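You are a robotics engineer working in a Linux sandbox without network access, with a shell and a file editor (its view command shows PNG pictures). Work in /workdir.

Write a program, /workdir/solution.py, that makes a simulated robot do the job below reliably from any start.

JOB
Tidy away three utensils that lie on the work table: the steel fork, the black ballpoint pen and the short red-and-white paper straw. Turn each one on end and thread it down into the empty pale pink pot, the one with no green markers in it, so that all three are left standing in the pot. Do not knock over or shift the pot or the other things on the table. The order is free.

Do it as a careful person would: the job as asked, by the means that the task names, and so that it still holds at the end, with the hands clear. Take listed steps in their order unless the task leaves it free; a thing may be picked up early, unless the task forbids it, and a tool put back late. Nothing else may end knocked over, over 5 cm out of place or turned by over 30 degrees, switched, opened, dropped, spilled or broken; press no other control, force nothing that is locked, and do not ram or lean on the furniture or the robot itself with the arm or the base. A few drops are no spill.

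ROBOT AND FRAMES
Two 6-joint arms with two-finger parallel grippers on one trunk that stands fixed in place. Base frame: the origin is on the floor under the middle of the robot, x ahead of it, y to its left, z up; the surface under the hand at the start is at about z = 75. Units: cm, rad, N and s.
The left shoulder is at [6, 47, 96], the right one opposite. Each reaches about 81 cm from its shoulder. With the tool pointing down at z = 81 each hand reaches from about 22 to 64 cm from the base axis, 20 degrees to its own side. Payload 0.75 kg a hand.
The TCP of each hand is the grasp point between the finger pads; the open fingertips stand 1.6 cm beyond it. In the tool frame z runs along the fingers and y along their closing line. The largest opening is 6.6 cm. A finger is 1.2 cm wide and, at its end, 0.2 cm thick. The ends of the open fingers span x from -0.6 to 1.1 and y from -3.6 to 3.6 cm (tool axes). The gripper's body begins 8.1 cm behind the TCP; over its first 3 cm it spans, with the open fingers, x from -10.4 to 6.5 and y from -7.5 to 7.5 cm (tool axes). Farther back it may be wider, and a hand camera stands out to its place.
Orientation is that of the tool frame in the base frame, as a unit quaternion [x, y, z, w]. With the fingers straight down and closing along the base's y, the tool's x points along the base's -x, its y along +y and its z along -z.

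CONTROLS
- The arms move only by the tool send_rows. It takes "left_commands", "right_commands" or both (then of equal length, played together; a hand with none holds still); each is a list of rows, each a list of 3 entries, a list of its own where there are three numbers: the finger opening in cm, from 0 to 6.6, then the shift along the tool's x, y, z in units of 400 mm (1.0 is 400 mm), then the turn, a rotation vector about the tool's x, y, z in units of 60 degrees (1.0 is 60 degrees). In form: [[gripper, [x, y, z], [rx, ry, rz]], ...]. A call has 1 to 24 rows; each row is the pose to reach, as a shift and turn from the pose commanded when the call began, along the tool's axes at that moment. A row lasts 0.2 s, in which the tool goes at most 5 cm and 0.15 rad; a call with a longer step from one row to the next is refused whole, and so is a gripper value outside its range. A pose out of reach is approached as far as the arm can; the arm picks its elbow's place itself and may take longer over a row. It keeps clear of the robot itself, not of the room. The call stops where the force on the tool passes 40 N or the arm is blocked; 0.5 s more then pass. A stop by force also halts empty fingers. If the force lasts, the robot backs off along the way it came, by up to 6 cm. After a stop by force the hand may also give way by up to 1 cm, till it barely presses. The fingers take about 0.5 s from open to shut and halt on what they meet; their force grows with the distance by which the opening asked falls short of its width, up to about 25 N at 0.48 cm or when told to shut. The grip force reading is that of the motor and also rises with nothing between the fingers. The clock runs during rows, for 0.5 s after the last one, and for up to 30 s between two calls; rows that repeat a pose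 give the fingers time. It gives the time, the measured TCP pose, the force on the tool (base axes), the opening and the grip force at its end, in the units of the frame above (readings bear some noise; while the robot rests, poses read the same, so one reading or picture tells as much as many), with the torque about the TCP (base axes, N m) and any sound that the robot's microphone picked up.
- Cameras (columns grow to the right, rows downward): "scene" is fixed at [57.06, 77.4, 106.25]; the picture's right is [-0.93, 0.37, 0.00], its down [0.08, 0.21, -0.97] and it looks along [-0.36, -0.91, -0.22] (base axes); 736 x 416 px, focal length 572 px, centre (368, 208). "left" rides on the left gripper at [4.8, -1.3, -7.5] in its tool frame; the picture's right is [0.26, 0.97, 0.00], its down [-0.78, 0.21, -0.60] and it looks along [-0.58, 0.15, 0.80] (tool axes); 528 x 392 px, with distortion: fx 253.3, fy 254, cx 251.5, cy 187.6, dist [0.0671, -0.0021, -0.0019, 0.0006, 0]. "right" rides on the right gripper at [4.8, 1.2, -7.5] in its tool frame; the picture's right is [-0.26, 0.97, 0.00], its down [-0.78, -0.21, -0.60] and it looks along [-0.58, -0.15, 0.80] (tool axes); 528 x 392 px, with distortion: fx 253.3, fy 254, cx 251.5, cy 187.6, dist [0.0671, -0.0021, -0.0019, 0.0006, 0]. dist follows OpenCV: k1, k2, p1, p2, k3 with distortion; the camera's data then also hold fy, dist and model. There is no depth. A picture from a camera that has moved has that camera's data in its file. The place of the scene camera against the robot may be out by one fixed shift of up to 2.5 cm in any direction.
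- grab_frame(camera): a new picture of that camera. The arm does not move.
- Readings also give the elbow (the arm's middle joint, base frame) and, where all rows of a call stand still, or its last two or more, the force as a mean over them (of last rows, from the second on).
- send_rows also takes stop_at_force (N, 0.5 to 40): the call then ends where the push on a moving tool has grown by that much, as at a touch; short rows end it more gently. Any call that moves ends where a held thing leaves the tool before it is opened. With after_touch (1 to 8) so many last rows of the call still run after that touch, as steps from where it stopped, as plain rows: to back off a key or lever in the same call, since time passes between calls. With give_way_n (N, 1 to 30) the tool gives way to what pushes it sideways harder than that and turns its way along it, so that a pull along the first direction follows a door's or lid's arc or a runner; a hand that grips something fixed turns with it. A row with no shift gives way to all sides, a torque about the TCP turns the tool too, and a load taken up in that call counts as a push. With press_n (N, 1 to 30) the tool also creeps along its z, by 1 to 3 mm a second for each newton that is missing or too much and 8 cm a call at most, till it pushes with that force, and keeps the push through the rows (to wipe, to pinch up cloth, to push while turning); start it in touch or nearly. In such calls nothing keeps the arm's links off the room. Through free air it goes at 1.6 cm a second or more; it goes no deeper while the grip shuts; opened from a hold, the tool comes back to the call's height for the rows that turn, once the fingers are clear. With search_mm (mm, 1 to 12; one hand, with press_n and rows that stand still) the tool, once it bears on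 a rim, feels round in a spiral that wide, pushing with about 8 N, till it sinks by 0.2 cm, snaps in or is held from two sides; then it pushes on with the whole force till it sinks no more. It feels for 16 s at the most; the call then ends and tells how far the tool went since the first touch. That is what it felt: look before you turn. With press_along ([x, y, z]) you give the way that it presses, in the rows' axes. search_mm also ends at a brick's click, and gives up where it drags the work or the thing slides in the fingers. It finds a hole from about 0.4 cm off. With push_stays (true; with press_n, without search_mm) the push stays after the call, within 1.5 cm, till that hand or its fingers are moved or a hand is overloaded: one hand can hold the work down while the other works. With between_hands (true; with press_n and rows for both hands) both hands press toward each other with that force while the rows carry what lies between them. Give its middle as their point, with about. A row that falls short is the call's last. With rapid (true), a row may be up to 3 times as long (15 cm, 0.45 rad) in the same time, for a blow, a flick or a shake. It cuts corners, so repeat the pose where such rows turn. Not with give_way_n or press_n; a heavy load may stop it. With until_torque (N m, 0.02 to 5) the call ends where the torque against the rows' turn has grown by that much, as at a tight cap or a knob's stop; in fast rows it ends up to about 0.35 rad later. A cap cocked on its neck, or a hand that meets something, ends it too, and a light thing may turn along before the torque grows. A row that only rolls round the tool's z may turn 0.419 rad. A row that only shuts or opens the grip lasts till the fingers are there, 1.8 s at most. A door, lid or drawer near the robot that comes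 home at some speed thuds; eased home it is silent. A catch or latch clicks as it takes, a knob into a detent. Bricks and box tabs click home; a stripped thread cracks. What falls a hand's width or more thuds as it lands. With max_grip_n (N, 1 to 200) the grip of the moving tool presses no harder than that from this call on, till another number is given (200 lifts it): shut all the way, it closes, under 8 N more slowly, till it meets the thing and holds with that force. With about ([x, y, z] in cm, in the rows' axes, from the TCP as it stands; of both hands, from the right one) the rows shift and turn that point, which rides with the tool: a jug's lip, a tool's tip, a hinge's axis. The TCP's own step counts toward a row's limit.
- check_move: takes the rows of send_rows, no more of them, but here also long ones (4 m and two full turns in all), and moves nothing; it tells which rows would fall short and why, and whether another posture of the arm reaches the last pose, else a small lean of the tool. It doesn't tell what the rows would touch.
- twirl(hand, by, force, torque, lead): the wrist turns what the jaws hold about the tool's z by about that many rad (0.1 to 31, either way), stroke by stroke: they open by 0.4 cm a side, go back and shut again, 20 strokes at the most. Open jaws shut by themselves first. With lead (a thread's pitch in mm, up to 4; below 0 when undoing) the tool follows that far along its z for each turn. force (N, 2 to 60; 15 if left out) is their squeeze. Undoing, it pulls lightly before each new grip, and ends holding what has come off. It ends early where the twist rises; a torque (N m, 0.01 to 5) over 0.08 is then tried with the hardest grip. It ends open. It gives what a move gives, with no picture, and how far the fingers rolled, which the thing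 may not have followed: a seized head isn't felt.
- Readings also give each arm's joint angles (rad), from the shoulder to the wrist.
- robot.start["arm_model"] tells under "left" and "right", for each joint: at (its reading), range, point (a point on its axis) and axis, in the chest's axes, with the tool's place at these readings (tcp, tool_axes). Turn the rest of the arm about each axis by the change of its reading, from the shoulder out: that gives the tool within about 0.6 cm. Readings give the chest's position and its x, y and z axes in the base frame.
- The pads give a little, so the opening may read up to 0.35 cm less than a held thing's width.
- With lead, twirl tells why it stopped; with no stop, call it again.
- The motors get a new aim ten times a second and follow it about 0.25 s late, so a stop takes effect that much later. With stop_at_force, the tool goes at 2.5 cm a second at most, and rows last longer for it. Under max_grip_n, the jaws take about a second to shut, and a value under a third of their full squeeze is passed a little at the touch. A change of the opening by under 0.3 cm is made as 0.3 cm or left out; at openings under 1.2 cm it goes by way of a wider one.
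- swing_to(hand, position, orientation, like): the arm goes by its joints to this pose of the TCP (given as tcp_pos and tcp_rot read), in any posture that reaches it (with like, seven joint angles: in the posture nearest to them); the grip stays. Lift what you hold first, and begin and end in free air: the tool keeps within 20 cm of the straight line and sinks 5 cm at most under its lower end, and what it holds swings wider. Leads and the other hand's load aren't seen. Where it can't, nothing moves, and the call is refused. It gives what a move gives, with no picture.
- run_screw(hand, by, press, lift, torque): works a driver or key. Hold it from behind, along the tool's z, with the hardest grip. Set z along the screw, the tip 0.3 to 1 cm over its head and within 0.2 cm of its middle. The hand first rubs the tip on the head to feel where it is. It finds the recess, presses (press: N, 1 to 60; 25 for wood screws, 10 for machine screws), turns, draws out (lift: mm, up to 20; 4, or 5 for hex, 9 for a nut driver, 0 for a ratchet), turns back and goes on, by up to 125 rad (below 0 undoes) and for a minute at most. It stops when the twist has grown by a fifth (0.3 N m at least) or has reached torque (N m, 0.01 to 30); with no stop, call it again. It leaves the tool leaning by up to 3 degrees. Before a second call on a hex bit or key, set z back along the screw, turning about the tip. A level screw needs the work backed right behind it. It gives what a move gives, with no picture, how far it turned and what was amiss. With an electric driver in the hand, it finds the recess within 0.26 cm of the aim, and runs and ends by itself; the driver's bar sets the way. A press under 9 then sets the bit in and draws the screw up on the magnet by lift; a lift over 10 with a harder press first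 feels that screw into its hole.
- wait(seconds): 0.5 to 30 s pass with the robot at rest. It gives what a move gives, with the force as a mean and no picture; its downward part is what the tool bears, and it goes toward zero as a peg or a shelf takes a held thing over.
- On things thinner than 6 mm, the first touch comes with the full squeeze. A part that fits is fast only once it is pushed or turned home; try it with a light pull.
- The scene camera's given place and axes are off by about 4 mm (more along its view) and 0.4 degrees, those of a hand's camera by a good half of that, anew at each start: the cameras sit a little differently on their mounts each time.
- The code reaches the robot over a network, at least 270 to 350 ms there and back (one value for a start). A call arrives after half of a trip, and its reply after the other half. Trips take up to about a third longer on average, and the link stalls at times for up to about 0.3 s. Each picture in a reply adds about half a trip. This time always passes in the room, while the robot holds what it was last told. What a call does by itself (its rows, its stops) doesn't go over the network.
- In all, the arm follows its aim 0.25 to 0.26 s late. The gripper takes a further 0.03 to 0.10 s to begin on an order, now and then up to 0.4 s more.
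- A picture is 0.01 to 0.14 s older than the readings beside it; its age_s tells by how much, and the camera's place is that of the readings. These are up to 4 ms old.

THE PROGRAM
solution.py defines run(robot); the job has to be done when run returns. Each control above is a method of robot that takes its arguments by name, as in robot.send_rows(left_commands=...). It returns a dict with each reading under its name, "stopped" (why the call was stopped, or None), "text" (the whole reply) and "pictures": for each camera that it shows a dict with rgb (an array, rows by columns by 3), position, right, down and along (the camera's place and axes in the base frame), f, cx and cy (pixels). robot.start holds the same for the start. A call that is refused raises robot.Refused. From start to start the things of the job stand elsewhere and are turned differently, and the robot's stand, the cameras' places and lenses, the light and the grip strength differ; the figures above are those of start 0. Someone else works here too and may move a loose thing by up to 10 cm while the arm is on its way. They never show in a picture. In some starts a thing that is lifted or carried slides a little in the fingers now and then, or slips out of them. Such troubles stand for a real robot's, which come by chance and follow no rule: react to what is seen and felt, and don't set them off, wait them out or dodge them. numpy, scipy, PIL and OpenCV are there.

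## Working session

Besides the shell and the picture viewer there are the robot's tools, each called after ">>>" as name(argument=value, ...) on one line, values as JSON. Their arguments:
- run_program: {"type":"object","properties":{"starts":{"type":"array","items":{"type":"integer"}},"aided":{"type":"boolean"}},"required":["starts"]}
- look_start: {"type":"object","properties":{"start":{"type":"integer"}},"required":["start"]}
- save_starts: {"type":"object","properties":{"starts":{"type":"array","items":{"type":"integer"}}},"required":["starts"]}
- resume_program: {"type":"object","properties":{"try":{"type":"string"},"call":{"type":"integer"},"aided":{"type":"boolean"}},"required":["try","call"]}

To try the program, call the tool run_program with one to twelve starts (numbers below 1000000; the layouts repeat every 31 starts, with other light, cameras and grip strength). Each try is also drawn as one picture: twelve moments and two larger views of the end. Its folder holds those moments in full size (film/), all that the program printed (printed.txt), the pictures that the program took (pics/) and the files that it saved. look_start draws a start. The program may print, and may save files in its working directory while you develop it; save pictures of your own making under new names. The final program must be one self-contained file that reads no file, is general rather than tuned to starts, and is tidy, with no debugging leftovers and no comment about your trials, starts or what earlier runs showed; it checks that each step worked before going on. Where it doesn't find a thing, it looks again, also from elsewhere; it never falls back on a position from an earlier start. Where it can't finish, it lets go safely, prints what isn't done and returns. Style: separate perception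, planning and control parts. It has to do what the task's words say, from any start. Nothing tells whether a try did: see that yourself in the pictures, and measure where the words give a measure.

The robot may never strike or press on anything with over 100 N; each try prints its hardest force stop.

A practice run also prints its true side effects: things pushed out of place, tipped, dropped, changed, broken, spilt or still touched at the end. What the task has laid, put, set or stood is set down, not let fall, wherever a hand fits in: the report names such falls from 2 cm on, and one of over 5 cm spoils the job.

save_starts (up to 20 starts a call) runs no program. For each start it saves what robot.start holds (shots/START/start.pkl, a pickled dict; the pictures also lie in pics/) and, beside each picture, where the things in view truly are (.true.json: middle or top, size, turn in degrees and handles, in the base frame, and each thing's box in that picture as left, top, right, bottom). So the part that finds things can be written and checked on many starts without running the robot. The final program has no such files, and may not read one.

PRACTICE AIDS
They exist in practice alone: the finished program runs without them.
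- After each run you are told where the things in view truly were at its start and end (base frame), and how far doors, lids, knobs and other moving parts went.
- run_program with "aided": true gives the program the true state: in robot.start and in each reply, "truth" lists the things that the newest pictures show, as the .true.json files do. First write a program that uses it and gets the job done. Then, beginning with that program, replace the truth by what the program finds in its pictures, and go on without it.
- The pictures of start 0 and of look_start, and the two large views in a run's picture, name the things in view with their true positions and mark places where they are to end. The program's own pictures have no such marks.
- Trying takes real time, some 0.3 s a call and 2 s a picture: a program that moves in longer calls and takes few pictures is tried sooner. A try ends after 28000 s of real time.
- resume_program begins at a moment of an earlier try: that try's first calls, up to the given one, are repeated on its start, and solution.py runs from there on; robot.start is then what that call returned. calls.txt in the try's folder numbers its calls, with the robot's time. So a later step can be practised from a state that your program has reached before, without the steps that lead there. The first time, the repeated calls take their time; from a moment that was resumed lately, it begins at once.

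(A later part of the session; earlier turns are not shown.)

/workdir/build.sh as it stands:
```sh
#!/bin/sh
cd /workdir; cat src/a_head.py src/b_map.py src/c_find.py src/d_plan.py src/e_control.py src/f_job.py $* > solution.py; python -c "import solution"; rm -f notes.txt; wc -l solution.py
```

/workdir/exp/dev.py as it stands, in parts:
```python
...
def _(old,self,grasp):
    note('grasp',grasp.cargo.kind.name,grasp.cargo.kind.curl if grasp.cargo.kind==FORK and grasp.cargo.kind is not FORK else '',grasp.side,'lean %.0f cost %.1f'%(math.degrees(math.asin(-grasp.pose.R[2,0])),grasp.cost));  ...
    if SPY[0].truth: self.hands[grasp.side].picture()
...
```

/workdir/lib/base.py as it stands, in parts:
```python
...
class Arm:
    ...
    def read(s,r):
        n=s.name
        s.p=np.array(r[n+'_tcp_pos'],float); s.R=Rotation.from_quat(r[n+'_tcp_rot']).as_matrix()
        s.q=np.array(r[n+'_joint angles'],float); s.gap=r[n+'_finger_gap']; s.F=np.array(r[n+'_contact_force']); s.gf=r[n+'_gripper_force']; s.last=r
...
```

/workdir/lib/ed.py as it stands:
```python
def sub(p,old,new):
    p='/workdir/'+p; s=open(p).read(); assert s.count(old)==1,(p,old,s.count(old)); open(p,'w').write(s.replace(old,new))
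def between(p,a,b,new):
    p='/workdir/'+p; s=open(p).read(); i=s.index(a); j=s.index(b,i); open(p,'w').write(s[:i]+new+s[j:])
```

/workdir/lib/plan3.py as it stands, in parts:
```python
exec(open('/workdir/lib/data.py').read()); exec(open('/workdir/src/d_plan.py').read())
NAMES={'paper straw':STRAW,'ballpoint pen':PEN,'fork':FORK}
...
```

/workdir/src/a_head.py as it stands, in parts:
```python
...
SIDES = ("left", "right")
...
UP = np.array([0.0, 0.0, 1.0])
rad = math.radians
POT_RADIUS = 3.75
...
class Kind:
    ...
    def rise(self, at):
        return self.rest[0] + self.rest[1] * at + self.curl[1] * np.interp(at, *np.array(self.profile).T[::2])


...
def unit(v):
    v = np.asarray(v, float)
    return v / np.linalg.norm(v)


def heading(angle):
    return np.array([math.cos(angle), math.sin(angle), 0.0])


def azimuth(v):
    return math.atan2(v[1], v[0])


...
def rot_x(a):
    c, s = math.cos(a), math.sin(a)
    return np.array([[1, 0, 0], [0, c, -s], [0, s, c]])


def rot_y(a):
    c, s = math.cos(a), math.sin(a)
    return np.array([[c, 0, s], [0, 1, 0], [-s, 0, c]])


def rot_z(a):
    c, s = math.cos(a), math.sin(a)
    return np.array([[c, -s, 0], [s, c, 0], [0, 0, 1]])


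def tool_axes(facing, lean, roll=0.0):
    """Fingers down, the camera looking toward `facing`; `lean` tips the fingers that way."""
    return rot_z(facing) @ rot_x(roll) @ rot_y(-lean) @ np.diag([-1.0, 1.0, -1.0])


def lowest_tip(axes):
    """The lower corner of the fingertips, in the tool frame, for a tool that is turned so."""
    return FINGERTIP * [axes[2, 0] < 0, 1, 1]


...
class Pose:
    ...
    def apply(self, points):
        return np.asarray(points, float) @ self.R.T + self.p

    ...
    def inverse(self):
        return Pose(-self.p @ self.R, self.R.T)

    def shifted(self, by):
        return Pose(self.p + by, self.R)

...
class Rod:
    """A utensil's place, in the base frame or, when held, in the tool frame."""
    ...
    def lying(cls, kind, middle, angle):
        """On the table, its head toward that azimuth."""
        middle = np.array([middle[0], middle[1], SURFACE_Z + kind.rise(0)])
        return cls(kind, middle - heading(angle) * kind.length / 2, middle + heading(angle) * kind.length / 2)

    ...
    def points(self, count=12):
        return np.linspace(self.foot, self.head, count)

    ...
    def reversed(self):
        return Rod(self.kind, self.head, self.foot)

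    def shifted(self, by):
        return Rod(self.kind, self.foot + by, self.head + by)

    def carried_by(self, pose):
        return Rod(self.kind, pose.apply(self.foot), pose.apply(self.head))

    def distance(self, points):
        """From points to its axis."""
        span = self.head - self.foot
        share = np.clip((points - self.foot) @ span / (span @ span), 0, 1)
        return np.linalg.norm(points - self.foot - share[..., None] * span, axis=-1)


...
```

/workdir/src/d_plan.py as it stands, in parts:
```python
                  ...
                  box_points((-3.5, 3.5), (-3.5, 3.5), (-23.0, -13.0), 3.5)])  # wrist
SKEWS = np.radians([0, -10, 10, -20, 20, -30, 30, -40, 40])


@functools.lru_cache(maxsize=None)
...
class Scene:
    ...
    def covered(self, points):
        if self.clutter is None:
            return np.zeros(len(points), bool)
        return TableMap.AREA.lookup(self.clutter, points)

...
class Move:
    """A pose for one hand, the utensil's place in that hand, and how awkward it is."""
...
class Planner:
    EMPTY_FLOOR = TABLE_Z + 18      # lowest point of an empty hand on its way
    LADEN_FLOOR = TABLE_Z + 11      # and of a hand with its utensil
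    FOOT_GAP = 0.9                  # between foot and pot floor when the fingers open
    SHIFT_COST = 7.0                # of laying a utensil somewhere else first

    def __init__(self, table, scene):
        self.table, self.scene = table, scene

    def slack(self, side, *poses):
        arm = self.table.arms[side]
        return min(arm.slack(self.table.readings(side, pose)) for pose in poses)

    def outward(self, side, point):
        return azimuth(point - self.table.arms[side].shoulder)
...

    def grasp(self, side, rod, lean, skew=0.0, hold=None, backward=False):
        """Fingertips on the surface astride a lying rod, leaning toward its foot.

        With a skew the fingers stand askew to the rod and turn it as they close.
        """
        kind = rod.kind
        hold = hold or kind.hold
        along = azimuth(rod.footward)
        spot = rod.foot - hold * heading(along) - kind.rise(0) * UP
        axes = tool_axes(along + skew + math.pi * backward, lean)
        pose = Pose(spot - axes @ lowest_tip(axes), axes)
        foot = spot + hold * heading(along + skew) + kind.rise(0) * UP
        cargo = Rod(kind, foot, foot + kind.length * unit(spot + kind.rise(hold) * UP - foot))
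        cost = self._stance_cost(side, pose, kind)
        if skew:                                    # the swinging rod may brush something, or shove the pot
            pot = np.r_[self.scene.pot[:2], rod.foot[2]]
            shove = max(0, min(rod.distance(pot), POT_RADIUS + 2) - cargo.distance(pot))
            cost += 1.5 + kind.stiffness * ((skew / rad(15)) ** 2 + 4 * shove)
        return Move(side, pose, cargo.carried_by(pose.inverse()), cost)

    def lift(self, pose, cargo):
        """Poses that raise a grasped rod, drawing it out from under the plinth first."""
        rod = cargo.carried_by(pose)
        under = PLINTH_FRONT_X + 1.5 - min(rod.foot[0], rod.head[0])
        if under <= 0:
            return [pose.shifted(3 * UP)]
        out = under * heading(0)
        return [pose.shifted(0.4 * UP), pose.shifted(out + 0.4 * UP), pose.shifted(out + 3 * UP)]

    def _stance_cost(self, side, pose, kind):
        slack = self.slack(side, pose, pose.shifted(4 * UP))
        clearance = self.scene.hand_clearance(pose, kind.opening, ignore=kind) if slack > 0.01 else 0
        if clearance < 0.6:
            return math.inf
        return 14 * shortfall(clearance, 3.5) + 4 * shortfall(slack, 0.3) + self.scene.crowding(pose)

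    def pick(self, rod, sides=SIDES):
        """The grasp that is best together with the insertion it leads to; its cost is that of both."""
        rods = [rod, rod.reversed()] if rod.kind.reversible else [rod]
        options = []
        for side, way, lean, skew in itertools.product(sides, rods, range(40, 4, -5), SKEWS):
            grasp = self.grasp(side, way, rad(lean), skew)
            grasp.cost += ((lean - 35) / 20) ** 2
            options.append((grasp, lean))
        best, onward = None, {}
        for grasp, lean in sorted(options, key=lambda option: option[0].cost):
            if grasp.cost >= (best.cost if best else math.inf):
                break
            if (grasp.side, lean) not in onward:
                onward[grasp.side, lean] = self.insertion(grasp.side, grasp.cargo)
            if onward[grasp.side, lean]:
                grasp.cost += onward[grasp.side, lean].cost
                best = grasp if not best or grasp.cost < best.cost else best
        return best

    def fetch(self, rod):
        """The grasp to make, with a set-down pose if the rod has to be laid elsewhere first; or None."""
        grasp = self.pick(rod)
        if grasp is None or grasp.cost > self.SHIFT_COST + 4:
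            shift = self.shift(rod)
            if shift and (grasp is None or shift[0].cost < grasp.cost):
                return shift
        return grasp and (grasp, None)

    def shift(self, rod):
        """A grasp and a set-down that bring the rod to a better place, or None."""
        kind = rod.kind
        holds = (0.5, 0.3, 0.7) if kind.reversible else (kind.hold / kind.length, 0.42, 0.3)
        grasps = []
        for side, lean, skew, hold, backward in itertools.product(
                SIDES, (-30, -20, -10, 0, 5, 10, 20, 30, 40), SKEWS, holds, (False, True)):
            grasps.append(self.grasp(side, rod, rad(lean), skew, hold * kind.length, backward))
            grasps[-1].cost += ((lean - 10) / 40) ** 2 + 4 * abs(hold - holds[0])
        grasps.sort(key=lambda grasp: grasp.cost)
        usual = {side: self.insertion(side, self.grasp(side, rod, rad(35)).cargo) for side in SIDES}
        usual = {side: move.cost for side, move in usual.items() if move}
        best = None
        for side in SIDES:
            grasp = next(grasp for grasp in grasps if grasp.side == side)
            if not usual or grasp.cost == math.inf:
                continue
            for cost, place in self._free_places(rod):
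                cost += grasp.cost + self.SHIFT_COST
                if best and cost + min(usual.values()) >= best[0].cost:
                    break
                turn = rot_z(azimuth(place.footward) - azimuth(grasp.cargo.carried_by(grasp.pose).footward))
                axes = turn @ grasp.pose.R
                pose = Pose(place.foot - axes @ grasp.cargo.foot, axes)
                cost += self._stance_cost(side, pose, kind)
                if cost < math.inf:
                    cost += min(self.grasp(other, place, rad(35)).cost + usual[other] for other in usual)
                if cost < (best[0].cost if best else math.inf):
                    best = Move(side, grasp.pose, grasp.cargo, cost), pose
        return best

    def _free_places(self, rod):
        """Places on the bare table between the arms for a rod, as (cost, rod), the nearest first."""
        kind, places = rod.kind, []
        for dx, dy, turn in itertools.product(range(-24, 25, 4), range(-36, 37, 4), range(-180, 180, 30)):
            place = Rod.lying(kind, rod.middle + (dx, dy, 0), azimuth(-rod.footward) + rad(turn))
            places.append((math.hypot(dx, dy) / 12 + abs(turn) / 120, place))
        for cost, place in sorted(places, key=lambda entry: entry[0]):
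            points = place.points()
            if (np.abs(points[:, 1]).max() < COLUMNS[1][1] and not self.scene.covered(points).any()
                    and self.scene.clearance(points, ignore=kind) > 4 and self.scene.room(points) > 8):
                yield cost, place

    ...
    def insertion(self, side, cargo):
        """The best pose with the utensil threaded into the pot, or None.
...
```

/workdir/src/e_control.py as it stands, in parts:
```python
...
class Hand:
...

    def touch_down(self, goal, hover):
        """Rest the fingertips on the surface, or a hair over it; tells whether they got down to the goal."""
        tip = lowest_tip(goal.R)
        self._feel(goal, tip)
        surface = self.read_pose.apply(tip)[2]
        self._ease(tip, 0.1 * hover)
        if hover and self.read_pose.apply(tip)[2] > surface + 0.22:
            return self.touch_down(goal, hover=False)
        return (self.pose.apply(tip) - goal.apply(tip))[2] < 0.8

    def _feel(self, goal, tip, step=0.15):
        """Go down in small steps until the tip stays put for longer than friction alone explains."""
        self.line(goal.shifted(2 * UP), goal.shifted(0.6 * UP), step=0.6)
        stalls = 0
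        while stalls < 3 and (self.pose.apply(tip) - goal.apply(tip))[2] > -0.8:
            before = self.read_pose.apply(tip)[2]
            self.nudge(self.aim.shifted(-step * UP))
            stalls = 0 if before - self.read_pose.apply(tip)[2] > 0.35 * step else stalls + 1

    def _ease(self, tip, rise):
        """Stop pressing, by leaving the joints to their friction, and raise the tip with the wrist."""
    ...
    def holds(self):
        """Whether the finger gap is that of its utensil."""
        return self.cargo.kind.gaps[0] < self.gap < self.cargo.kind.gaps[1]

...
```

>>> run_program(starts=[27,28,0,11], aided=true)

```text
start 27: the program ran to its end; ended at 210 s after 114 calls; force stops 0; side effects: strip was pushed out of place; picture: runs/033_start27/film.png
truly, at the start (base frame, cm): fork middle [45.1, -8.5, 75.8], turned 0.0 degrees; pot top [34.6, 15.4, 75.7], turned -155.0 degrees; ballpoint pen middle [34.1, 33.6, 75.4], turned 94.0 degrees; paper straw middle [53.5, 12.3, 75.6], turned 87.0 degrees; pen pot middle [34.6, 15.4, 79.4], turned -155.0 degrees; record card middle [54.8, -3.6, 75.1], turned -88.0 degrees; ink pad middle [51.0, 52.5, 75.8], turned -90.0 degrees; instruction card middle [58.5, 11.3, 75.2], turned -90.0 degrees; scent menu middle [59.0, 12.0, 75.1], turned -91.0 degrees; rubber stamp middle [44.5, 63.5, 78.9], turned -90.0 degrees; used glove middle [54.1, 24.8, 76.4]; metal sheet middle [58.3, 17.4, 75.0], turned -89.0 degrees; jigger middle [67.3, -5.2, 79.3], turned -90.0 degrees; scent menu middle [57.0, 24.7, 75.1], turned -88.0 degrees; dial middle [47.0, 72.5, 79.8], turned to 0.0 degrees (shut 0.0, open 355.0); gift card middle [56.0, 64.5, 75.0], turned -86.0 degrees
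truly, at the end (base frame, cm): fork middle [45.1, -8.5, 75.8], turned 0.0 degrees; pot top [34.6, 15.4, 75.7], turned -155.0 degrees; ballpoint pen middle [34.1, 33.6, 75.4], turned 94.0 degrees; paper straw middle [55.3, 11.8, 75.6], turned 105.0 degrees; pen pot middle [34.6, 15.4, 79.4], turned -155.0 degrees
truly, parts that move: dial turns from 0 (shut) to 355 (open) degrees: 0 at the start, 0 to 0 on the way, 0 at the end; spray button slides from 0 (shut) to 4 (open) mm: -0 at the start, -0 to -0 on the way, -0 at the end

start 28: the program ran to its end; ended at 203 s after 109 calls; force stops 0; side effects: none; picture: runs/033_start28/film.png
truly, at the start (base frame, cm): fork middle [45.1, -8.5, 75.8], turned 0.0 degrees; pot top [26.9, 17.9, 75.7], turned 56.0 degrees; ballpoint pen middle [32.4, 39.4, 75.4], turned 129.0 degrees; paper straw middle [53.9, 10.4, 75.6], turned 73.0 degrees; pen pot middle [26.9, 17.9, 79.4], turned 56.0 degrees; ink pad middle [51.0, 52.5, 75.8], turned -90.0 degrees; rubber stamp middle [44.5, 63.5, 78.9], turned -90.0 degrees; record card middle [54.8, -3.6, 75.1], turned -88.0 degrees; used glove middle [54.1, 24.8, 76.4]; scent menu middle [57.0, 24.7, 75.1], turned -88.0 degrees; dial middle [47.0, 72.5, 79.8], turned to 0.0 degrees (shut 0.0, open 355.0); gift card middle [56.0, 64.5, 75.0], turned -86.0 degrees; instruction card middle [58.5, 11.3, 75.2], turned -90.0 degrees; kitchen timer middle [47.0, 72.5, 76.7], turned -90.0 degrees; scent menu middle [59.0, 12.0, 75.1], turned -91.0 degrees; metal sheet middle [58.3, 17.4, 75.0], turned -89.0 degrees
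truly, at the end (base frame, cm): fork middle [45.1, -8.5, 75.8], turned 0.0 degrees; pot top [26.9, 17.9, 75.7], turned 56.0 degrees; ballpoint pen middle [32.4, 39.4, 75.4], turned 129.0 degrees; paper straw middle [55.0, 9.6, 75.6], turned 92.0 degrees; rubber stamp middle [44.5, 63.5, 78.9], turned -90.0 degrees; ink pad middle [51.0, 52.5, 75.8], turned -90.0 degrees; pen pot middle [26.9, 17.9, 79.4], turned 56.0 degrees
truly, parts that move: dial turns from 0 (shut) to 355 (open) degrees: 0 at the start, 0 to 0 on the way, 0 at the end; spray button slides from 0 (shut) to 4 (open) mm: -0 at the start, -0 to -0 on the way, -0 at the end

start 0: the program ran to its end; ended at 465 s after 275 calls; force stops 0; side effects: none; picture: runs/033_start0/film.png
truly, at the start (base frame, cm): fork middle [45.1, -8.5, 75.8], turned 0.0 degrees; pot top [28.2, 10.5, 75.7], turned 129.0 degrees; ballpoint pen middle [26.6, 24.7, 75.4], turned 39.0 degrees; paper straw middle [54.4, 9.0, 75.6], turned 28.0 degrees; pen pot middle [28.2, 10.5, 79.4], turned 129.0 degrees; used glove middle [54.1, 24.8, 76.4]; scent menu middle [57.0, 24.7, 75.1], turned -88.0 degrees; record card middle [54.8, -3.6, 75.1], turned -88.0 degrees; metal sheet middle [58.3, 17.4, 75.0], turned -89.0 degrees; instruction card middle [58.5, 11.3, 75.2], turned -90.0 degrees; scent menu middle [59.0, 12.0, 75.1], turned -91.0 degrees; ink pad middle [51.0, 52.5, 75.8], turned -90.0 degrees; jigger middle [67.3, -5.2, 79.3], turned -90.0 degrees; mixing glass middle [74.1, 24.6, 83.2], turned -90.0 degrees; scent strip middle [68.2, 9.1, 75.2], turned 95.0 degrees; spray button middle [67.5, -29.4, 85.4], slid to -0.0 (shut 0.0, open 0.4)
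truly, at the end (base frame, cm): fork middle [45.1, -8.5, 75.8], turned 0.0 degrees; pot top [28.2, 10.5, 75.7], turned 129.0 degrees; ballpoint pen middle [26.6, 24.7, 75.4], turned 39.0 degrees; paper straw middle [56.6, 7.6, 75.6], turned 1.0 degrees
truly, parts that move: spray button slides from 0 (shut) to 4 (open) mm: -0 at the start, -0 to -0 on the way, -0 at the end; dial turns from 0 (shut) to 355 (open) degrees: 0 at the start, 0 to 0 on the way, 0 at the end
trial: the left arm was stopped: stopped in row 5 (left hand): the held thing left the tool; the commanded pose is now the measured one

start 11: the program ran to its end; ended at 204 s after 108 calls; force stops 0; side effects: none; picture: runs/033_start11/film.png
truly, at the start (base frame, cm): fork middle [50.1, -3.5, 75.8], turned 0.0 degrees; pot top [34.4, 9.5, 75.7], turned 172.0 degrees; ballpoint pen middle [38.5, 26.3, 75.4], turned 160.0 degrees; paper straw middle [58.8, 17.7, 75.6], turned -84.0 degrees; pen pot middle [34.4, 9.5, 79.4], turned 172.0 degrees; used glove middle [59.1, 29.8, 76.4]; record card middle [59.8, 1.4, 75.1], turned -88.0 degrees; scent menu middle [62.0, 29.7, 75.1], turned -88.0 degrees; metal sheet middle [63.3, 22.4, 75.0], turned -89.0 degrees; instruction card middle [63.5, 16.3, 75.2], turned -90.0 degrees; scent menu middle [64.0, 17.0, 75.1], turned -91.0 degrees; jigger middle [72.3, -0.2, 79.3], turned -90.0 degrees; ink pad middle [56.0, 57.5, 75.8], turned -90.0 degrees; mixing glass middle [79.1, 29.6, 83.2], turned -90.0 degrees
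truly, at the end (base frame, cm): fork middle [50.1, -3.5, 75.8], turned 0.0 degrees; pot top [34.4, 9.5, 75.7], turned 172.0 degrees; ballpoint pen middle [38.5, 26.3, 75.4], turned 160.0 degrees; paper straw middle [60.7, 17.9, 75.6], turned -65.0 degrees
truly, parts that move: spray button slides from 0 (shut) to 4 (open) mm: -0 at the start, -0 to -0 on the way, -0 at the end
```

```bash
cd /workdir && for s in 27 28 0 11; do echo == $s; grep -A0 "TRIAL\|carry\|STOPPED" runs/033_start$s/notes.txt | cut -c1-130 | awk '/TRIAL/{print; getline; print}'; done
```

```text
== 27
 40 TRIAL 35 0 15 infeasible
--
 42 TRIAL 35 0 15 infeasible
--
 44 TRIAL 35 0 15 infeasible
--
 46 TRIAL 35 0 10 infeasible
--
 48 TRIAL 35 0 20 infeasible
--
 50 TRIAL 35 10 15 infeasible
--
 64 TRIAL 10 0 15 2.4 True gap 0.65 card [ 0.7 -0.1  0. ]
 66    carry gap 0.65 true-pred(tool) [-0.14  0.13  0.06] tilt 18 pred 0 foot z 82.1 pred 82.6
 97 TRIAL 35 20 0 3.0 False gap 0.65 card [ 0.6  1.7 20. ]
 99    carry gap 0.65 true-pred(tool) [-0.36  0.06  0.48] tilt 44 pred -1 foot z 82.1 pred 82.9
== 28
 40 TRIAL 35 0 15 infeasible
--
 42 TRIAL 35 0 15 infeasible
--
 44 TRIAL 35 0 15 infeasible
--
 46 TRIAL 35 0 10 infeasible
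--
 48 TRIAL 35 0 20 infeasible
--
 50 TRIAL 35 10 15 infeasible
--
 65 TRIAL 10 0 15 2.4 True gap 0.65 card [ 0.6 -0.4  0. ]
 67    carry gap 0.65 true-pred(tool) [-0.34 -0.32 -0.01] tilt 11 pred 0 foot z 82.7 pred 83.1
 94 TRIAL 35 20 0 3.0 False gap 0.67 card [ 0.2 -0.1  0. ]
 96    carry gap 0.67 true-pred(tool) [-0.44 -0.15  0.47] tilt 1 pred -1 foot z 82.4 pred 83.0
== 0
 53 TRIAL 35 0 15 3.0 True gap 0.68 card [ 0.4 -0.8  1. ]
 55    carry gap 0.68 true-pred(tool) [ 0.38 -0.02 -0.08] tilt 141 pred 1 foot z 82.3 pred 83.0
 83 TRIAL 35 0 15 2.4 True gap 0.65 card [ 0.5 -0.7  1. ]
 85    carry gap 0.65 true-pred(tool) [ 0.16 -0.01  0.25] tilt 141 pred 0 foot z 82.2 pred 82.9
114 TRIAL 35 0 15 2.4 False gap 0.0 card [ 0.4 -0.5  2. ]
115    carry gap 0.0 true-pred(tool) [1.84 0.73 2.21] tilt 180 pred -0 foot z 75.2 pred 78.6
136 TRIAL 35 0 10 2.4 False gap 0.68 card [ 0.3 -0.2  1. ]
138    carry gap 0.68 true-pred(tool) [-0.19 -0.03  0.37] tilt 178 pred 0 foot z 82.3 pred 82.9
166 TRIAL 35 0 20 2.4 True gap 0.7 card [ 0.2 -0.2  1. ]
168    carry gap 0.7 true-pred(tool) [-0.11  0.06  0.35] tilt 178 pred 1 foot z 82.5 pred 83.1
193 TRIAL 35 10 15 2.4 True gap 0.68 card [0.5 0.  0. ]
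195    carry gap 0.68 true-pred(tool) [-0.37 -0.02  0.23] tilt 140 pred 0 foot z 82.1 pred 82.6
222 TRIAL 10 0 15 2.4 True gap 0.7 card [ 0.3 -0.2  1. ]
224    carry gap 0.7 true-pred(tool) [ 0.06 -0.02  0.08] tilt 177 pred 0 foot z 82.6 pred 83.0
257 TRIAL 35 20 0 3.0 False gap 0.7 card [ 0.1 -0.1  0. ]
259    carry gap 0.7 true-pred(tool) [-0.46 -0.11  0.14] tilt 140 pred -1 foot z 82.2 pred 82.7
== 11
 40 TRIAL 35 0 15 infeasible
--
 42 TRIAL 35 0 15 infeasible
--
 44 TRIAL 35 0 15 infeasible
--
 46 TRIAL 35 0 10 infeasible
--
 48 TRIAL 35 0 20 infeasible
--
 50 TRIAL 35 10 15 infeasible
--
 66 TRIAL 10 0 15 2.4 True gap 0.66 card [0.7 0.  0. ]
 68    carry gap 0.66 true-pred(tool) [-0.19  0.25  0.34] tilt 69 pred -0 foot z 82.5 pred 83.3
 94 TRIAL 35 20 0 3.0 False gap 0.66 card [0.3 0.  0. ]
 96    carry gap 0.66 true-pred(tool) [-0.41  0.08  0.8 ] tilt 41 pred -1 foot z 82.2 pred 83.2
```

```bash
cd /workdir && python - <<'E'
exec(open('lib/ed.py').read())
A,D,Ec='src/a_head.py','src/d_plan.py','src/e_control.py'
sub(A,'''def tool_axes(facing, lean, roll=0.0):
    """Fingers down, the camera looking toward `facing`; `lean` tips the fingers that way."""
    return rot_z(facing) @ rot_x(roll) @ rot_y(-lean) @ np.diag([-1.0, 1.0, -1.0])
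''','''def tool_axes(facing, lean, cant=0.0):
    """Fingers down, the camera looking toward `facing`; `lean` tips the fingers that way, `cant` to its left."""
    return rot_z(facing) @ rot_x(cant) @ rot_y(-lean) @ np.diag([-1.0, 1.0, -1.0])


def uncanted(axes):
    return tool_axes(azimuth(axes[:, 1]) - math.pi / 2, math.atan2(-axes[2, 0], -axes[2, 2]))
''')
sub(D,'''SKEWS = np.radians([0, -10, 10, -20, 20, -30, 30, -40, 40])
''','''SKEWS = np.radians([0, -10, 10, -20, 20, -30, 30, -40, 40])
CANTS = np.radians([0, -8, 8, -15, 15, -21, 21])
''')
between(D,'    def grasp(self, side, rod, lean, skew','    def lift(self','''    def grasp(self, side, rod, lean, hold=None, backward=False, skew=0.0, cant=0.0):
        """Fingertips on the surface astride a lying rod, leaning toward its foot.

        With a skew the fingers stand askew to the rod and turn it as they close; with a cant
        the hand is tipped about the rod's axis.
        """
        kind = rod.kind
        hold = hold or kind.hold
        along = azimuth(rod.footward)
        spot = rod.foot - hold * heading(along) - kind.rise(0) * UP
        axes = tool_axes(along + skew + math.pi * backward, lean, cant)
        pose = Pose(spot - axes @ lowest_tip(axes), axes)
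        foot = spot + hold * heading(along + skew) + kind.rise(0) * UP
        cargo = Rod(kind, foot, foot + kind.length * unit(spot + kind.rise(hold) * UP - foot))
        cost = self._stance_cost(side, pose, kind)
        if skew:                                    # the swinging rod may shove the pot
            pot = np.r_[self.scene.pot[:2], rod.foot[2]]
            cost += 4 * kind.stiffness * max(0, min(rod.distance(pot), POT_RADIUS + 2) - cargo.distance(pot))
        return Move(side, pose, cargo.carried_by(pose.inverse()), cost)

    def _twists(self, rod):
        """The skews and cants to choose from for a lying rod, as (cost, skew, cant); the cheapest first.

        Fingers that turn a rod also press it down, so a card beneath it may turn along.
        """
        kind = rod.kind
        drag = 12 * self.scene.covered(rod.points()).mean() ** 2
        return sorted((1.5 * bool(skew) + kind.stiffness * (skew / rad(15)) ** 2 + drag * abs(skew) / rad(10)
                       + 2.5 * bool(cant) + (cant / rad(10)) ** 2, skew, cant)
                      for skew, cant in itertools.product(SKEWS, CANTS if kind.reversible else CANTS[:1]))

    def _ranked(self, rod, styles):
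        """Yields the possible grasps of a rod with their styles, the cheapest first.

        A style is a cost followed by the leading arguments of `grasp`.
        """
        twists, pool = self._twists(rod), []
        for (toll, skew, cant), (bound, *_) in zip(twists, twists[1:] + [(math.inf,)]):
            for cost, *style in styles:
                grasp = self.grasp(*style, skew=skew, cant=cant)
                grasp.cost += cost + toll
                if grasp.cost < math.inf:
                    pool.append((grasp, style))
            pool.sort(key=lambda entry: entry[0].cost)
            while pool and pool[0][0].cost < bound:
                yield pool.pop(0)

''')
between(D,'    def pick(self','    def fetch(self','''    def pick(self, rod):
        """The grasp that is best together with the insertion it leads to; its cost is that of both."""
        rods = [rod, rod.reversed()] if rod.kind.reversible else [rod]
        styles = [(((lean - 35) / 20) ** 2, side, way, rad(lean))
                  for side, way, lean in itertools.product(SIDES, rods, range(40, 4, -5))]
        best, onward = None, {}
        for grasp, (side, _, lean) in self._ranked(rod, styles):
            if best and grasp.cost >= best.cost:
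                break
            if (side, lean) not in onward:
                onward[side, lean] = self.insertion(side, grasp.cargo)
            if onward[side, lean]:
                grasp.cost += onward[side, lean].cost
                best = grasp if not best or grasp.cost < best.cost else best
        return best

''')
between(D,'        grasps = []\n        for side, lean, skew','    def _free_places','''        usual = {side: self.insertion(side, self.grasp(side, rod, rad(35)).cargo) for side in SIDES}
        usual = {side: move.cost for side, move in usual.items() if move}
        best = None
        for side in SIDES if usual else ():
            styles = [(((lean - 10) / 40) ** 2 + 4 * abs(hold - holds[0]), side, rod, rad(lean), hold * kind.length, back)
                      for lean, hold, back in itertools.product(self.SHIFT_LEANS, holds, (False, True))]
            grasp, style = next(self._ranked(rod, styles), (None, None))
            for cost, place in self._free_places(rod) if grasp else ():
                cost += grasp.cost + self.SHIFT_COST
                if best and cost + min(usual.values()) >= best[0].cost:
                    break
                set_down = self.grasp(side, place, *style[2:])
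                cost += set_down.cost
                if cost < math.inf:
                    cost += min(self.grasp(other, place, rad(35)).cost + usual[other] for other in usual)
                if cost < (best[0].cost if best else math.inf):
                    best = replace(grasp, cost=cost), set_down.pose
        return best

''')
sub(D,'''    SHIFT_COST = 7.0                # of laying a utensil somewhere else first
''','''    SHIFT_COST = 7.0                # of laying a utensil somewhere else first
    SHIFT_LEANS = (-30, -20, -10, 0, 5, 10, 20, 30, 40)
''')
sub(A,'''

def uncanted(axes):
    return tool_axes(azimuth(axes[:, 1]) - math.pi / 2, math.atan2(-axes[2, 0], -axes[2, 2]))
''','')
sub(D,'''            styles = [(((lean - 10) / 40) ** 2 + 4 * abs(hold - holds[0]), side, rod, rad(lean), hold * kind.length, back)
                      for lean, hold, back in itertools.product(self.SHIFT_LEANS, holds, (False, True))]
''','''            styles = [(((lean - 10) / 40) ** 2 + 4 * abs(hold - holds[0]),
                       side, rod, rad(lean), hold * kind.length, backward)
                      for lean, hold, backward in itertools.product(self.SHIFT_LEANS, holds, (False, True))]
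''')
between(Ec,'    def touch_down(self','    def _feel','''    def touch_down(self, goal, hover):
        """Rest the fingertips on the surface, or a hair over it; tells whether they got down to the goal.

        Open fingers that are canted keep pressing lightly, so that the hand sinks as they shut.
        """
        tip = lowest_tip(goal.R)
        sink = self.gap / 2 * abs(goal.R[2, 1])
        self._feel(goal.shifted(sink * UP), tip)
        if self.cargo or sink < 0.1:
            surface = self.read_pose.apply(tip)[2]
            self._ease(tip, 0.1 * hover)
            if hover and self.read_pose.apply(tip)[2] > surface + 0.22:
                return self.touch_down(goal, hover=False)
        return (self.pose.apply(tip) - goal.apply(tip))[2] < sink + 0.8

''')
E
cat lib/ed.py; awk 'length>120' src/*.py; sed -n '/# ---- grasps/,/def _free_places/p' src/d_plan.py | head -150 | tail -75; time python lib/plan3.py
```

```text
def sub(p,old,new):
    p='/workdir/'+p; s=open(p).read(); assert s.count(old)==1,(p,old,s.count(old)); open(p,'w').write(s.replace(old,new))
def between(p,a,b,new):
    p='/workdir/'+p; s=open(p).read(); i=s.index(a); j=s.index(b,i); open(p,'w').write(s[:i]+new+s[j:])
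            for cost, *style in styles:
                grasp = self.grasp(*style, skew=skew, cant=cant)
                grasp.cost += cost + toll
                if grasp.cost < math.inf:
                    pool.append((grasp, style))
            pool.sort(key=lambda entry: entry[0].cost)
            while pool and pool[0][0].cost < bound:
                yield pool.pop(0)

    def lift(self, pose, cargo):
        """Poses that raise a grasped rod, drawing it out from under the plinth first."""
        rod = cargo.carried_by(pose)
        under = PLINTH_FRONT_X + 1.5 - min(rod.foot[0], rod.head[0])
        if under <= 0:
            return [pose.shifted(3 * UP)]
        out = under * heading(0)
        return [pose.shifted(0.4 * UP), pose.shifted(out + 0.4 * UP), pose.shifted(out + 3 * UP)]

    def _stance_cost(self, side, pose, kind):
        slack = self.slack(side, pose, pose.shifted(4 * UP))
        clearance = self.scene.hand_clearance(pose, kind.opening, ignore=kind) if slack > 0.01 else 0
        if clearance < 0.6:
            return math.inf
        return 14 * shortfall(clearance, 3.5) + 4 * shortfall(slack, 0.3) + self.scene.crowding(pose)

    def pick(self, rod):
        """The grasp that is best together with the insertion it leads to; its cost is that of both."""
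        rods = [rod, rod.reversed()] if rod.kind.reversible else [rod]
        styles = [(((lean - 35) / 20) ** 2, side, way, rad(lean))
                  for side, way, lean in itertools.product(SIDES, rods, range(40, 4, -5))]
        best, onward = None, {}
        for grasp, (side, _, lean) in self._ranked(rod, styles):
            if best and grasp.cost >= best.cost:
                break
            if (side, lean) not in onward:
                onward[side, lean] = self.insertion(side, grasp.cargo)
            if onward[side, lean]:
                grasp.cost += onward[side, lean].cost
                best = grasp if not best or grasp.cost < best.cost else best
        return best

    def fetch(self, rod):
        """The grasp to make, with a set-down pose if the rod has to be laid elsewhere first; or None."""
        grasp = self.pick(rod)
        if grasp is None or grasp.cost > self.SHIFT_COST + 4:
            shift = self.shift(rod)
            if shift and (grasp is None or shift[0].cost < grasp.cost):
                return shift
        return grasp and (grasp, None)

    def shift(self, rod):
        """A grasp and a set-down that bring the rod to a better place, or None."""
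        kind = rod.kind
        holds = (0.5, 0.3, 0.7) if kind.reversible else (kind.hold / kind.length, 0.42, 0.3)
        usual = {side: self.insertion(side, self.grasp(side, rod, rad(35)).cargo) for side in SIDES}
        usual = {side: move.cost for side, move in usual.items() if move}
        best = None
        for side in SIDES if usual else ():
            styles = [(((lean - 10) / 40) ** 2 + 4 * abs(hold - holds[0]),
                       side, rod, rad(lean), hold * kind.length, backward)
                      for lean, hold, backward in itertools.product(self.SHIFT_LEANS, holds, (False, True))]
            grasp, style = next(self._ranked(rod, styles), (None, None))
            for cost, place in self._free_places(rod) if grasp else ():
                cost += grasp.cost + self.SHIFT_COST
                if best and cost + min(usual.values()) >= best[0].cost:
                    break
                set_down = self.grasp(side, place, *style[2:])
                cost += set_down.cost
                if cost < math.inf:
                    cost += min(self.grasp(other, place, rad(35)).cost + usual[other] for other in usual)
                if cost < (best[0].cost if best else math.inf):
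                    best = replace(grasp, cost=cost), set_down.pose
        return best

    def _free_places(self, rod):
 0 [54.  9.]   28 | l a 40 s 0 r  0 h8.6 c 3.6 | l a 40 s 0 r  0 h9.2 c 2.2 | r a 35 s 0 r  0 h9.0 c 8.7
 1 [58. 12.]  174 | l a 35 s 0 r  0 h8.6 c 3.7 | l a 35 s 0 r  0 h9.2 c 2.5 | l a 40 s 0 r  0 h9.0 c 7.5
 2 [57. 16.]   16 | l a 35 s 0 r  0 h8.6 c 3.5 | l a 40 s 0 r  0 h9.2 c 2.4 | r a 30 s 0 r  0 h9.0 c10.3
 3 [54. 16.] -150 | l a 25 s 0 r  0 h8.6 c 4.6 | l a 35 s 0 r -8 h9.2 c 6.2 | SHIFT r a 10 s 0 r  0 h5.5 c26.0 to [ 45. -16.] 0s r a 35 s 0 r  0 h9.0 c 6.5
 4 [60. 12.]   64 | l a 24 s 0 r 15 h8.6 c14.4 | l a 35 s 0 r  0 h9.2 c 4.9 | r a 35 s 0 r  0 h9.0 c 6.7
 5 [56. 16.] -165 | l a 15 s 0 r  0 h8.6 c10.3 | l a 30 s 0 r  0 h9.2 c 4.3 | l a 40 s 0 r  0 h9.0 c 7.2
 6 [53. -1.]  -46 | l a 35 s 0 r  0 h8.6 c 3.1 | l a 40 s10 r  0 h9.2 c 6.6 | r a 40 s 0 r  0 h9.0 c 7.3
 7 [63. 15.]  124 | l a 30 s 0 r  0 h8.6 c 4.1 | l a 40 s10 r  0 h9.2 c 5.6 | l a 40 s 0 r  0 h9.0 c 8.4
 8 [59.  5.]   48 | r a 35 s 0 r  0 h8.6 c 7.3 | l a 35 s 0 r  0 h9.2 c 4.4 | r a 35 s 0 r  0 h9.0 c10.6
 9 [62. 12.]  -46 | l a 35 s 0 r  0 h8.6 c 4.3 | l a 35 s 0 r  0 h9.2 c 2.8 | r a 40 s 0 r  0 h9.0 c 7.2
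10 [ 51. -35.] -107 | r a 35 s 0 r  0 h8.6 c 5.1 | r a 25 s 0 r  0 h9.2 c10.1 | SHIFT r a -0 s 0 r  0 h6.3 c19.7 to [ 34. -14.] 0s r a 40 s 0 r  0 h9.0 c 8.0
11 [59. 18.]  -84 | l a 30 s 0 r  0 h8.6 c 4.2 | l a 40 s 0 r  0 h9.2 c 4.1 | r a 35 s 0 r  0 h9.0 c 8.5
12 [60.  6.]  -35 | l a 30 s 0 r  0 h8.6 c 4.3 | l a 35 s 0 r  0 h9.2 c 2.5 | r a 40 s 0 r  0 h9.0 c 7.9
13 [56. 15.] -176 | l a 40 s 0 r  0 h8.6 c 2.3 | l a 35 s 0 r  0 h9.2 c 2.9 | r a 40 s 0 r  0 h9.0 c 7.0
14 [65. 17.]  125 | l a 35 s 0 r  0 h8.6 c 4.6 | l a 40 s 0 r  0 h9.2 c 2.4 | r a 35 s 0 r  0 h9.0 c 8.6
15 [59. 18.] -137 | l a 30 s 0 r  0 h8.6 c 5.6 | l a 35 s 0 r  0 h9.2 c 2.5 | l a 40 s 0 r  0 h9.0 c 7.2
16 [65. 11.]  -22 | l a 35 s 0 r  0 h8.6 c 4.2 | l a 35 s 0 r  0 h9.2 c 2.3 | SHIFT r a 20 s 0 r  0 h5.5 c17.7 to [ 50. -20.] 0s r a 35 s 0 r  0 h9.0 c 6.5
17 [ 44. -34.]  -32 | r a 30 s 0 r  0 h8.6 c 4.6 | r a 20 s 0 r  0 h9.2 c 6.4 | SHIFT r a-20 s 0 r  0 h9.8 c19.0 to [38. -6.] 1s r a 35 s 0 r  0 h9.0 c 6.4
18 [59.  4.]  -45 | l a 35 s 0 r  0 h8.6 c 4.3 | l a 40 s 0 r  0 h9.2 c 2.4 | r a 35 s 0 r  0 h9.0 c 9.1
19 [59. 12.]  177 | l a 35 s 0 r  0 h8.6 c 3.6 | l a 35 s 0 r -8 h9.2 c 6.8 | r a 35 s 0 r  0 h9.0 c 6.9
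20 [60. 15.]  170 | l a 19 s 0 r-21 h8.6 c15.9 | l a 35 s 0 r  0 h9.2 c 2.9 | l a 40 s10 r  0 h9.0 c13.8
21 [62. 14.] -159 | l a 35 s 0 r  0 h8.6 c 5.3 | l a 40 s 0 r  0 h9.2 c 2.2 | r a 40 s 0 r  0 h9.0 c 7.6
22 [62. 12.]  133 | l a 30 s 0 r  0 h8.6 c 4.1 | l a 35 s 0 r  0 h9.2 c 3.8 | r a 30 s 0 r  0 h9.0 c 9.7
23 [61. 15.]  168 | l a 35 s 0 r  0 h8.6 c 4.3 | l a 40 s 0 r  0 h9.2 c 3.6 | r a 40 s 0 r  0 h9.0 c 6.2
24 [62.  8.]  126 | l a 35 s 0 r  0 h8.6 c 4.4 | l a 40 s 0 r  0 h9.2 c 2.2 | r a 40 s 0 r  0 h9.0 c 5.9
25 [58.  5.] -134 | r a 35 s 0 r  0 h8.6 c 6.3 | l a 40 s 0 r  0 h9.2 c 2.3 | r a 25 s 0 r  0 h9.0 c 9.4
26 [59. 13.]   17 | l a 35 s 0 r  0 h8.6 c 4.4 | l a 35 s 0 r  0 h9.2 c 2.6 | r a 35 s 0 r  0 h9.0 c10.3
27 [54. 12.]   87 | l a 30 s 0 r  0 h8.6 c 4.1 | l a 35 s 0 r  0 h9.2 c 2.7 | r a 25 s 0 r  0 h9.0 c11.2
28 [54. 10.]   73 | l a 35 s 0 r  0 h8.6 c 5.3 | l a 35 s 0 r  0 h9.2 c 3.0 | r a 25 s 0 r  0 h9.0 c12.2
29 [58. 16.]  175 | l a 35 s 0 r  0 h8.6 c 4.0 | l a 35 s 0 r  0 h9.2 c 2.6 | r a 35 s 0 r  0 h9.0 c10.8
30 [ 57. -29.] -137 | SHIFT r a  5 s 0 r  0 h5.1 c15.0 to [ 41. -17.] 1s r a 40 s 0 r  0 h8.6 c 0.5 | l a 25 s10 r  0 h9.2 c11.9 | r a 40 s 0 r  0 h9.0 c 7.5
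real	0m58.452s
user	0m57.563s
sys	0m0.290s
```

```bash
cd /workdir && python - <<'E'
exec(open('lib/ed.py').read())
sub('src/d_plan.py','2.5 * bool(cant) + (cant / rad(10)) ** 2','4 * bool(cant) + (cant / rad(8)) ** 2')
sub('exp/dev.py',"""'lean %.0f cost %.1f'%(math.degrees(math.asin(-grasp.pose.R[2,0])),grasp.cost))""","""'lean %.0f cant %.0f skew %.0f cost %.1f'%(math.degrees(math.asin(-grasp.pose.R[2,0])),math.degrees(math.asin(grasp.pose.R[2,1])),math.degrees(math.asin(np.cross(self.scene.lying[grasp.cargo.kind].footward,grasp.cargo.carried_by(grasp.pose).footward)[2])),grasp.cost))""")
E
python lib/plan3.py | grep -v "^.. \[[^|]*\]  *-\?[0-9]* | . a .. s 0 r  0[^|]*| . a .. s 0 r  0[^|]*| . a .. s 0 r  0"; ./build.sh exp/dev.py
```

```text
 3 [54. 16.] -150 | l a 25 s 0 r  0 h8.6 c 4.6 | l a 30 s 0 r  0 h9.2 c 6.9 | SHIFT r a 10 s 0 r  0 h5.5 c26.0 to [ 45. -16.] 0s r a 35 s 0 r  0 h9.0 c 6.5
 4 [60. 12.]   64 | l a 24 s 0 r 15 h8.6 c17.1 | l a 35 s 0 r  0 h9.2 c 4.9 | r a 35 s 0 r  0 h9.0 c 6.7
 6 [53. -1.]  -46 | l a 35 s 0 r  0 h8.6 c 3.1 | l a 40 s10 r  0 h9.2 c 6.6 | r a 40 s 0 r  0 h9.0 c 7.3
 7 [63. 15.]  124 | l a 30 s 0 r  0 h8.6 c 4.1 | l a 40 s10 r  0 h9.2 c 5.6 | l a 40 s 0 r  0 h9.0 c 8.4
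10 [ 51. -35.] -107 | r a 35 s 0 r  0 h8.6 c 5.1 | r a 25 s 0 r  0 h9.2 c10.1 | SHIFT r a -0 s 0 r  0 h6.3 c19.7 to [ 34. -14.] 1s r a 40 s 0 r  0 h9.0 c 8.0
16 [65. 11.]  -22 | l a 35 s 0 r  0 h8.6 c 4.2 | l a 35 s 0 r  0 h9.2 c 2.3 | SHIFT r a 20 s 0 r  0 h5.5 c17.7 to [ 50. -20.] 0s r a 35 s 0 r  0 h9.0 c 6.5
17 [ 44. -34.]  -32 | r a 30 s 0 r  0 h8.6 c 4.6 | r a 20 s 0 r  0 h9.2 c 6.4 | SHIFT r a-20 s 0 r  0 h9.8 c19.0 to [38. -6.] 1s r a 35 s 0 r  0 h9.0 c 6.4
19 [59. 12.]  177 | l a 35 s 0 r  0 h8.6 c 3.6 | l a 40 s10 r  0 h9.2 c 7.0 | r a 35 s 0 r  0 h9.0 c 6.9
20 [60. 15.]  170 | SHIFT l a 20 s 0 r  0 h5.1 c16.4 to [40. 35.] 1s l a 35 s 0 r  0 h8.6 c 0.3 | l a 35 s 0 r  0 h9.2 c 2.9 | l a 40 s10 r  0 h9.0 c13.8
30 [ 57. -29.] -137 | SHIFT r a  5 s 0 r  0 h5.1 c15.0 to [ 41. -17.] 1s r a 40 s 0 r  0 h8.6 c 0.5 | l a 25 s10 r  0 h9.2 c11.9 | r a 40 s 0 r  0 h9.0 c 7.5
1888 solution.py
```

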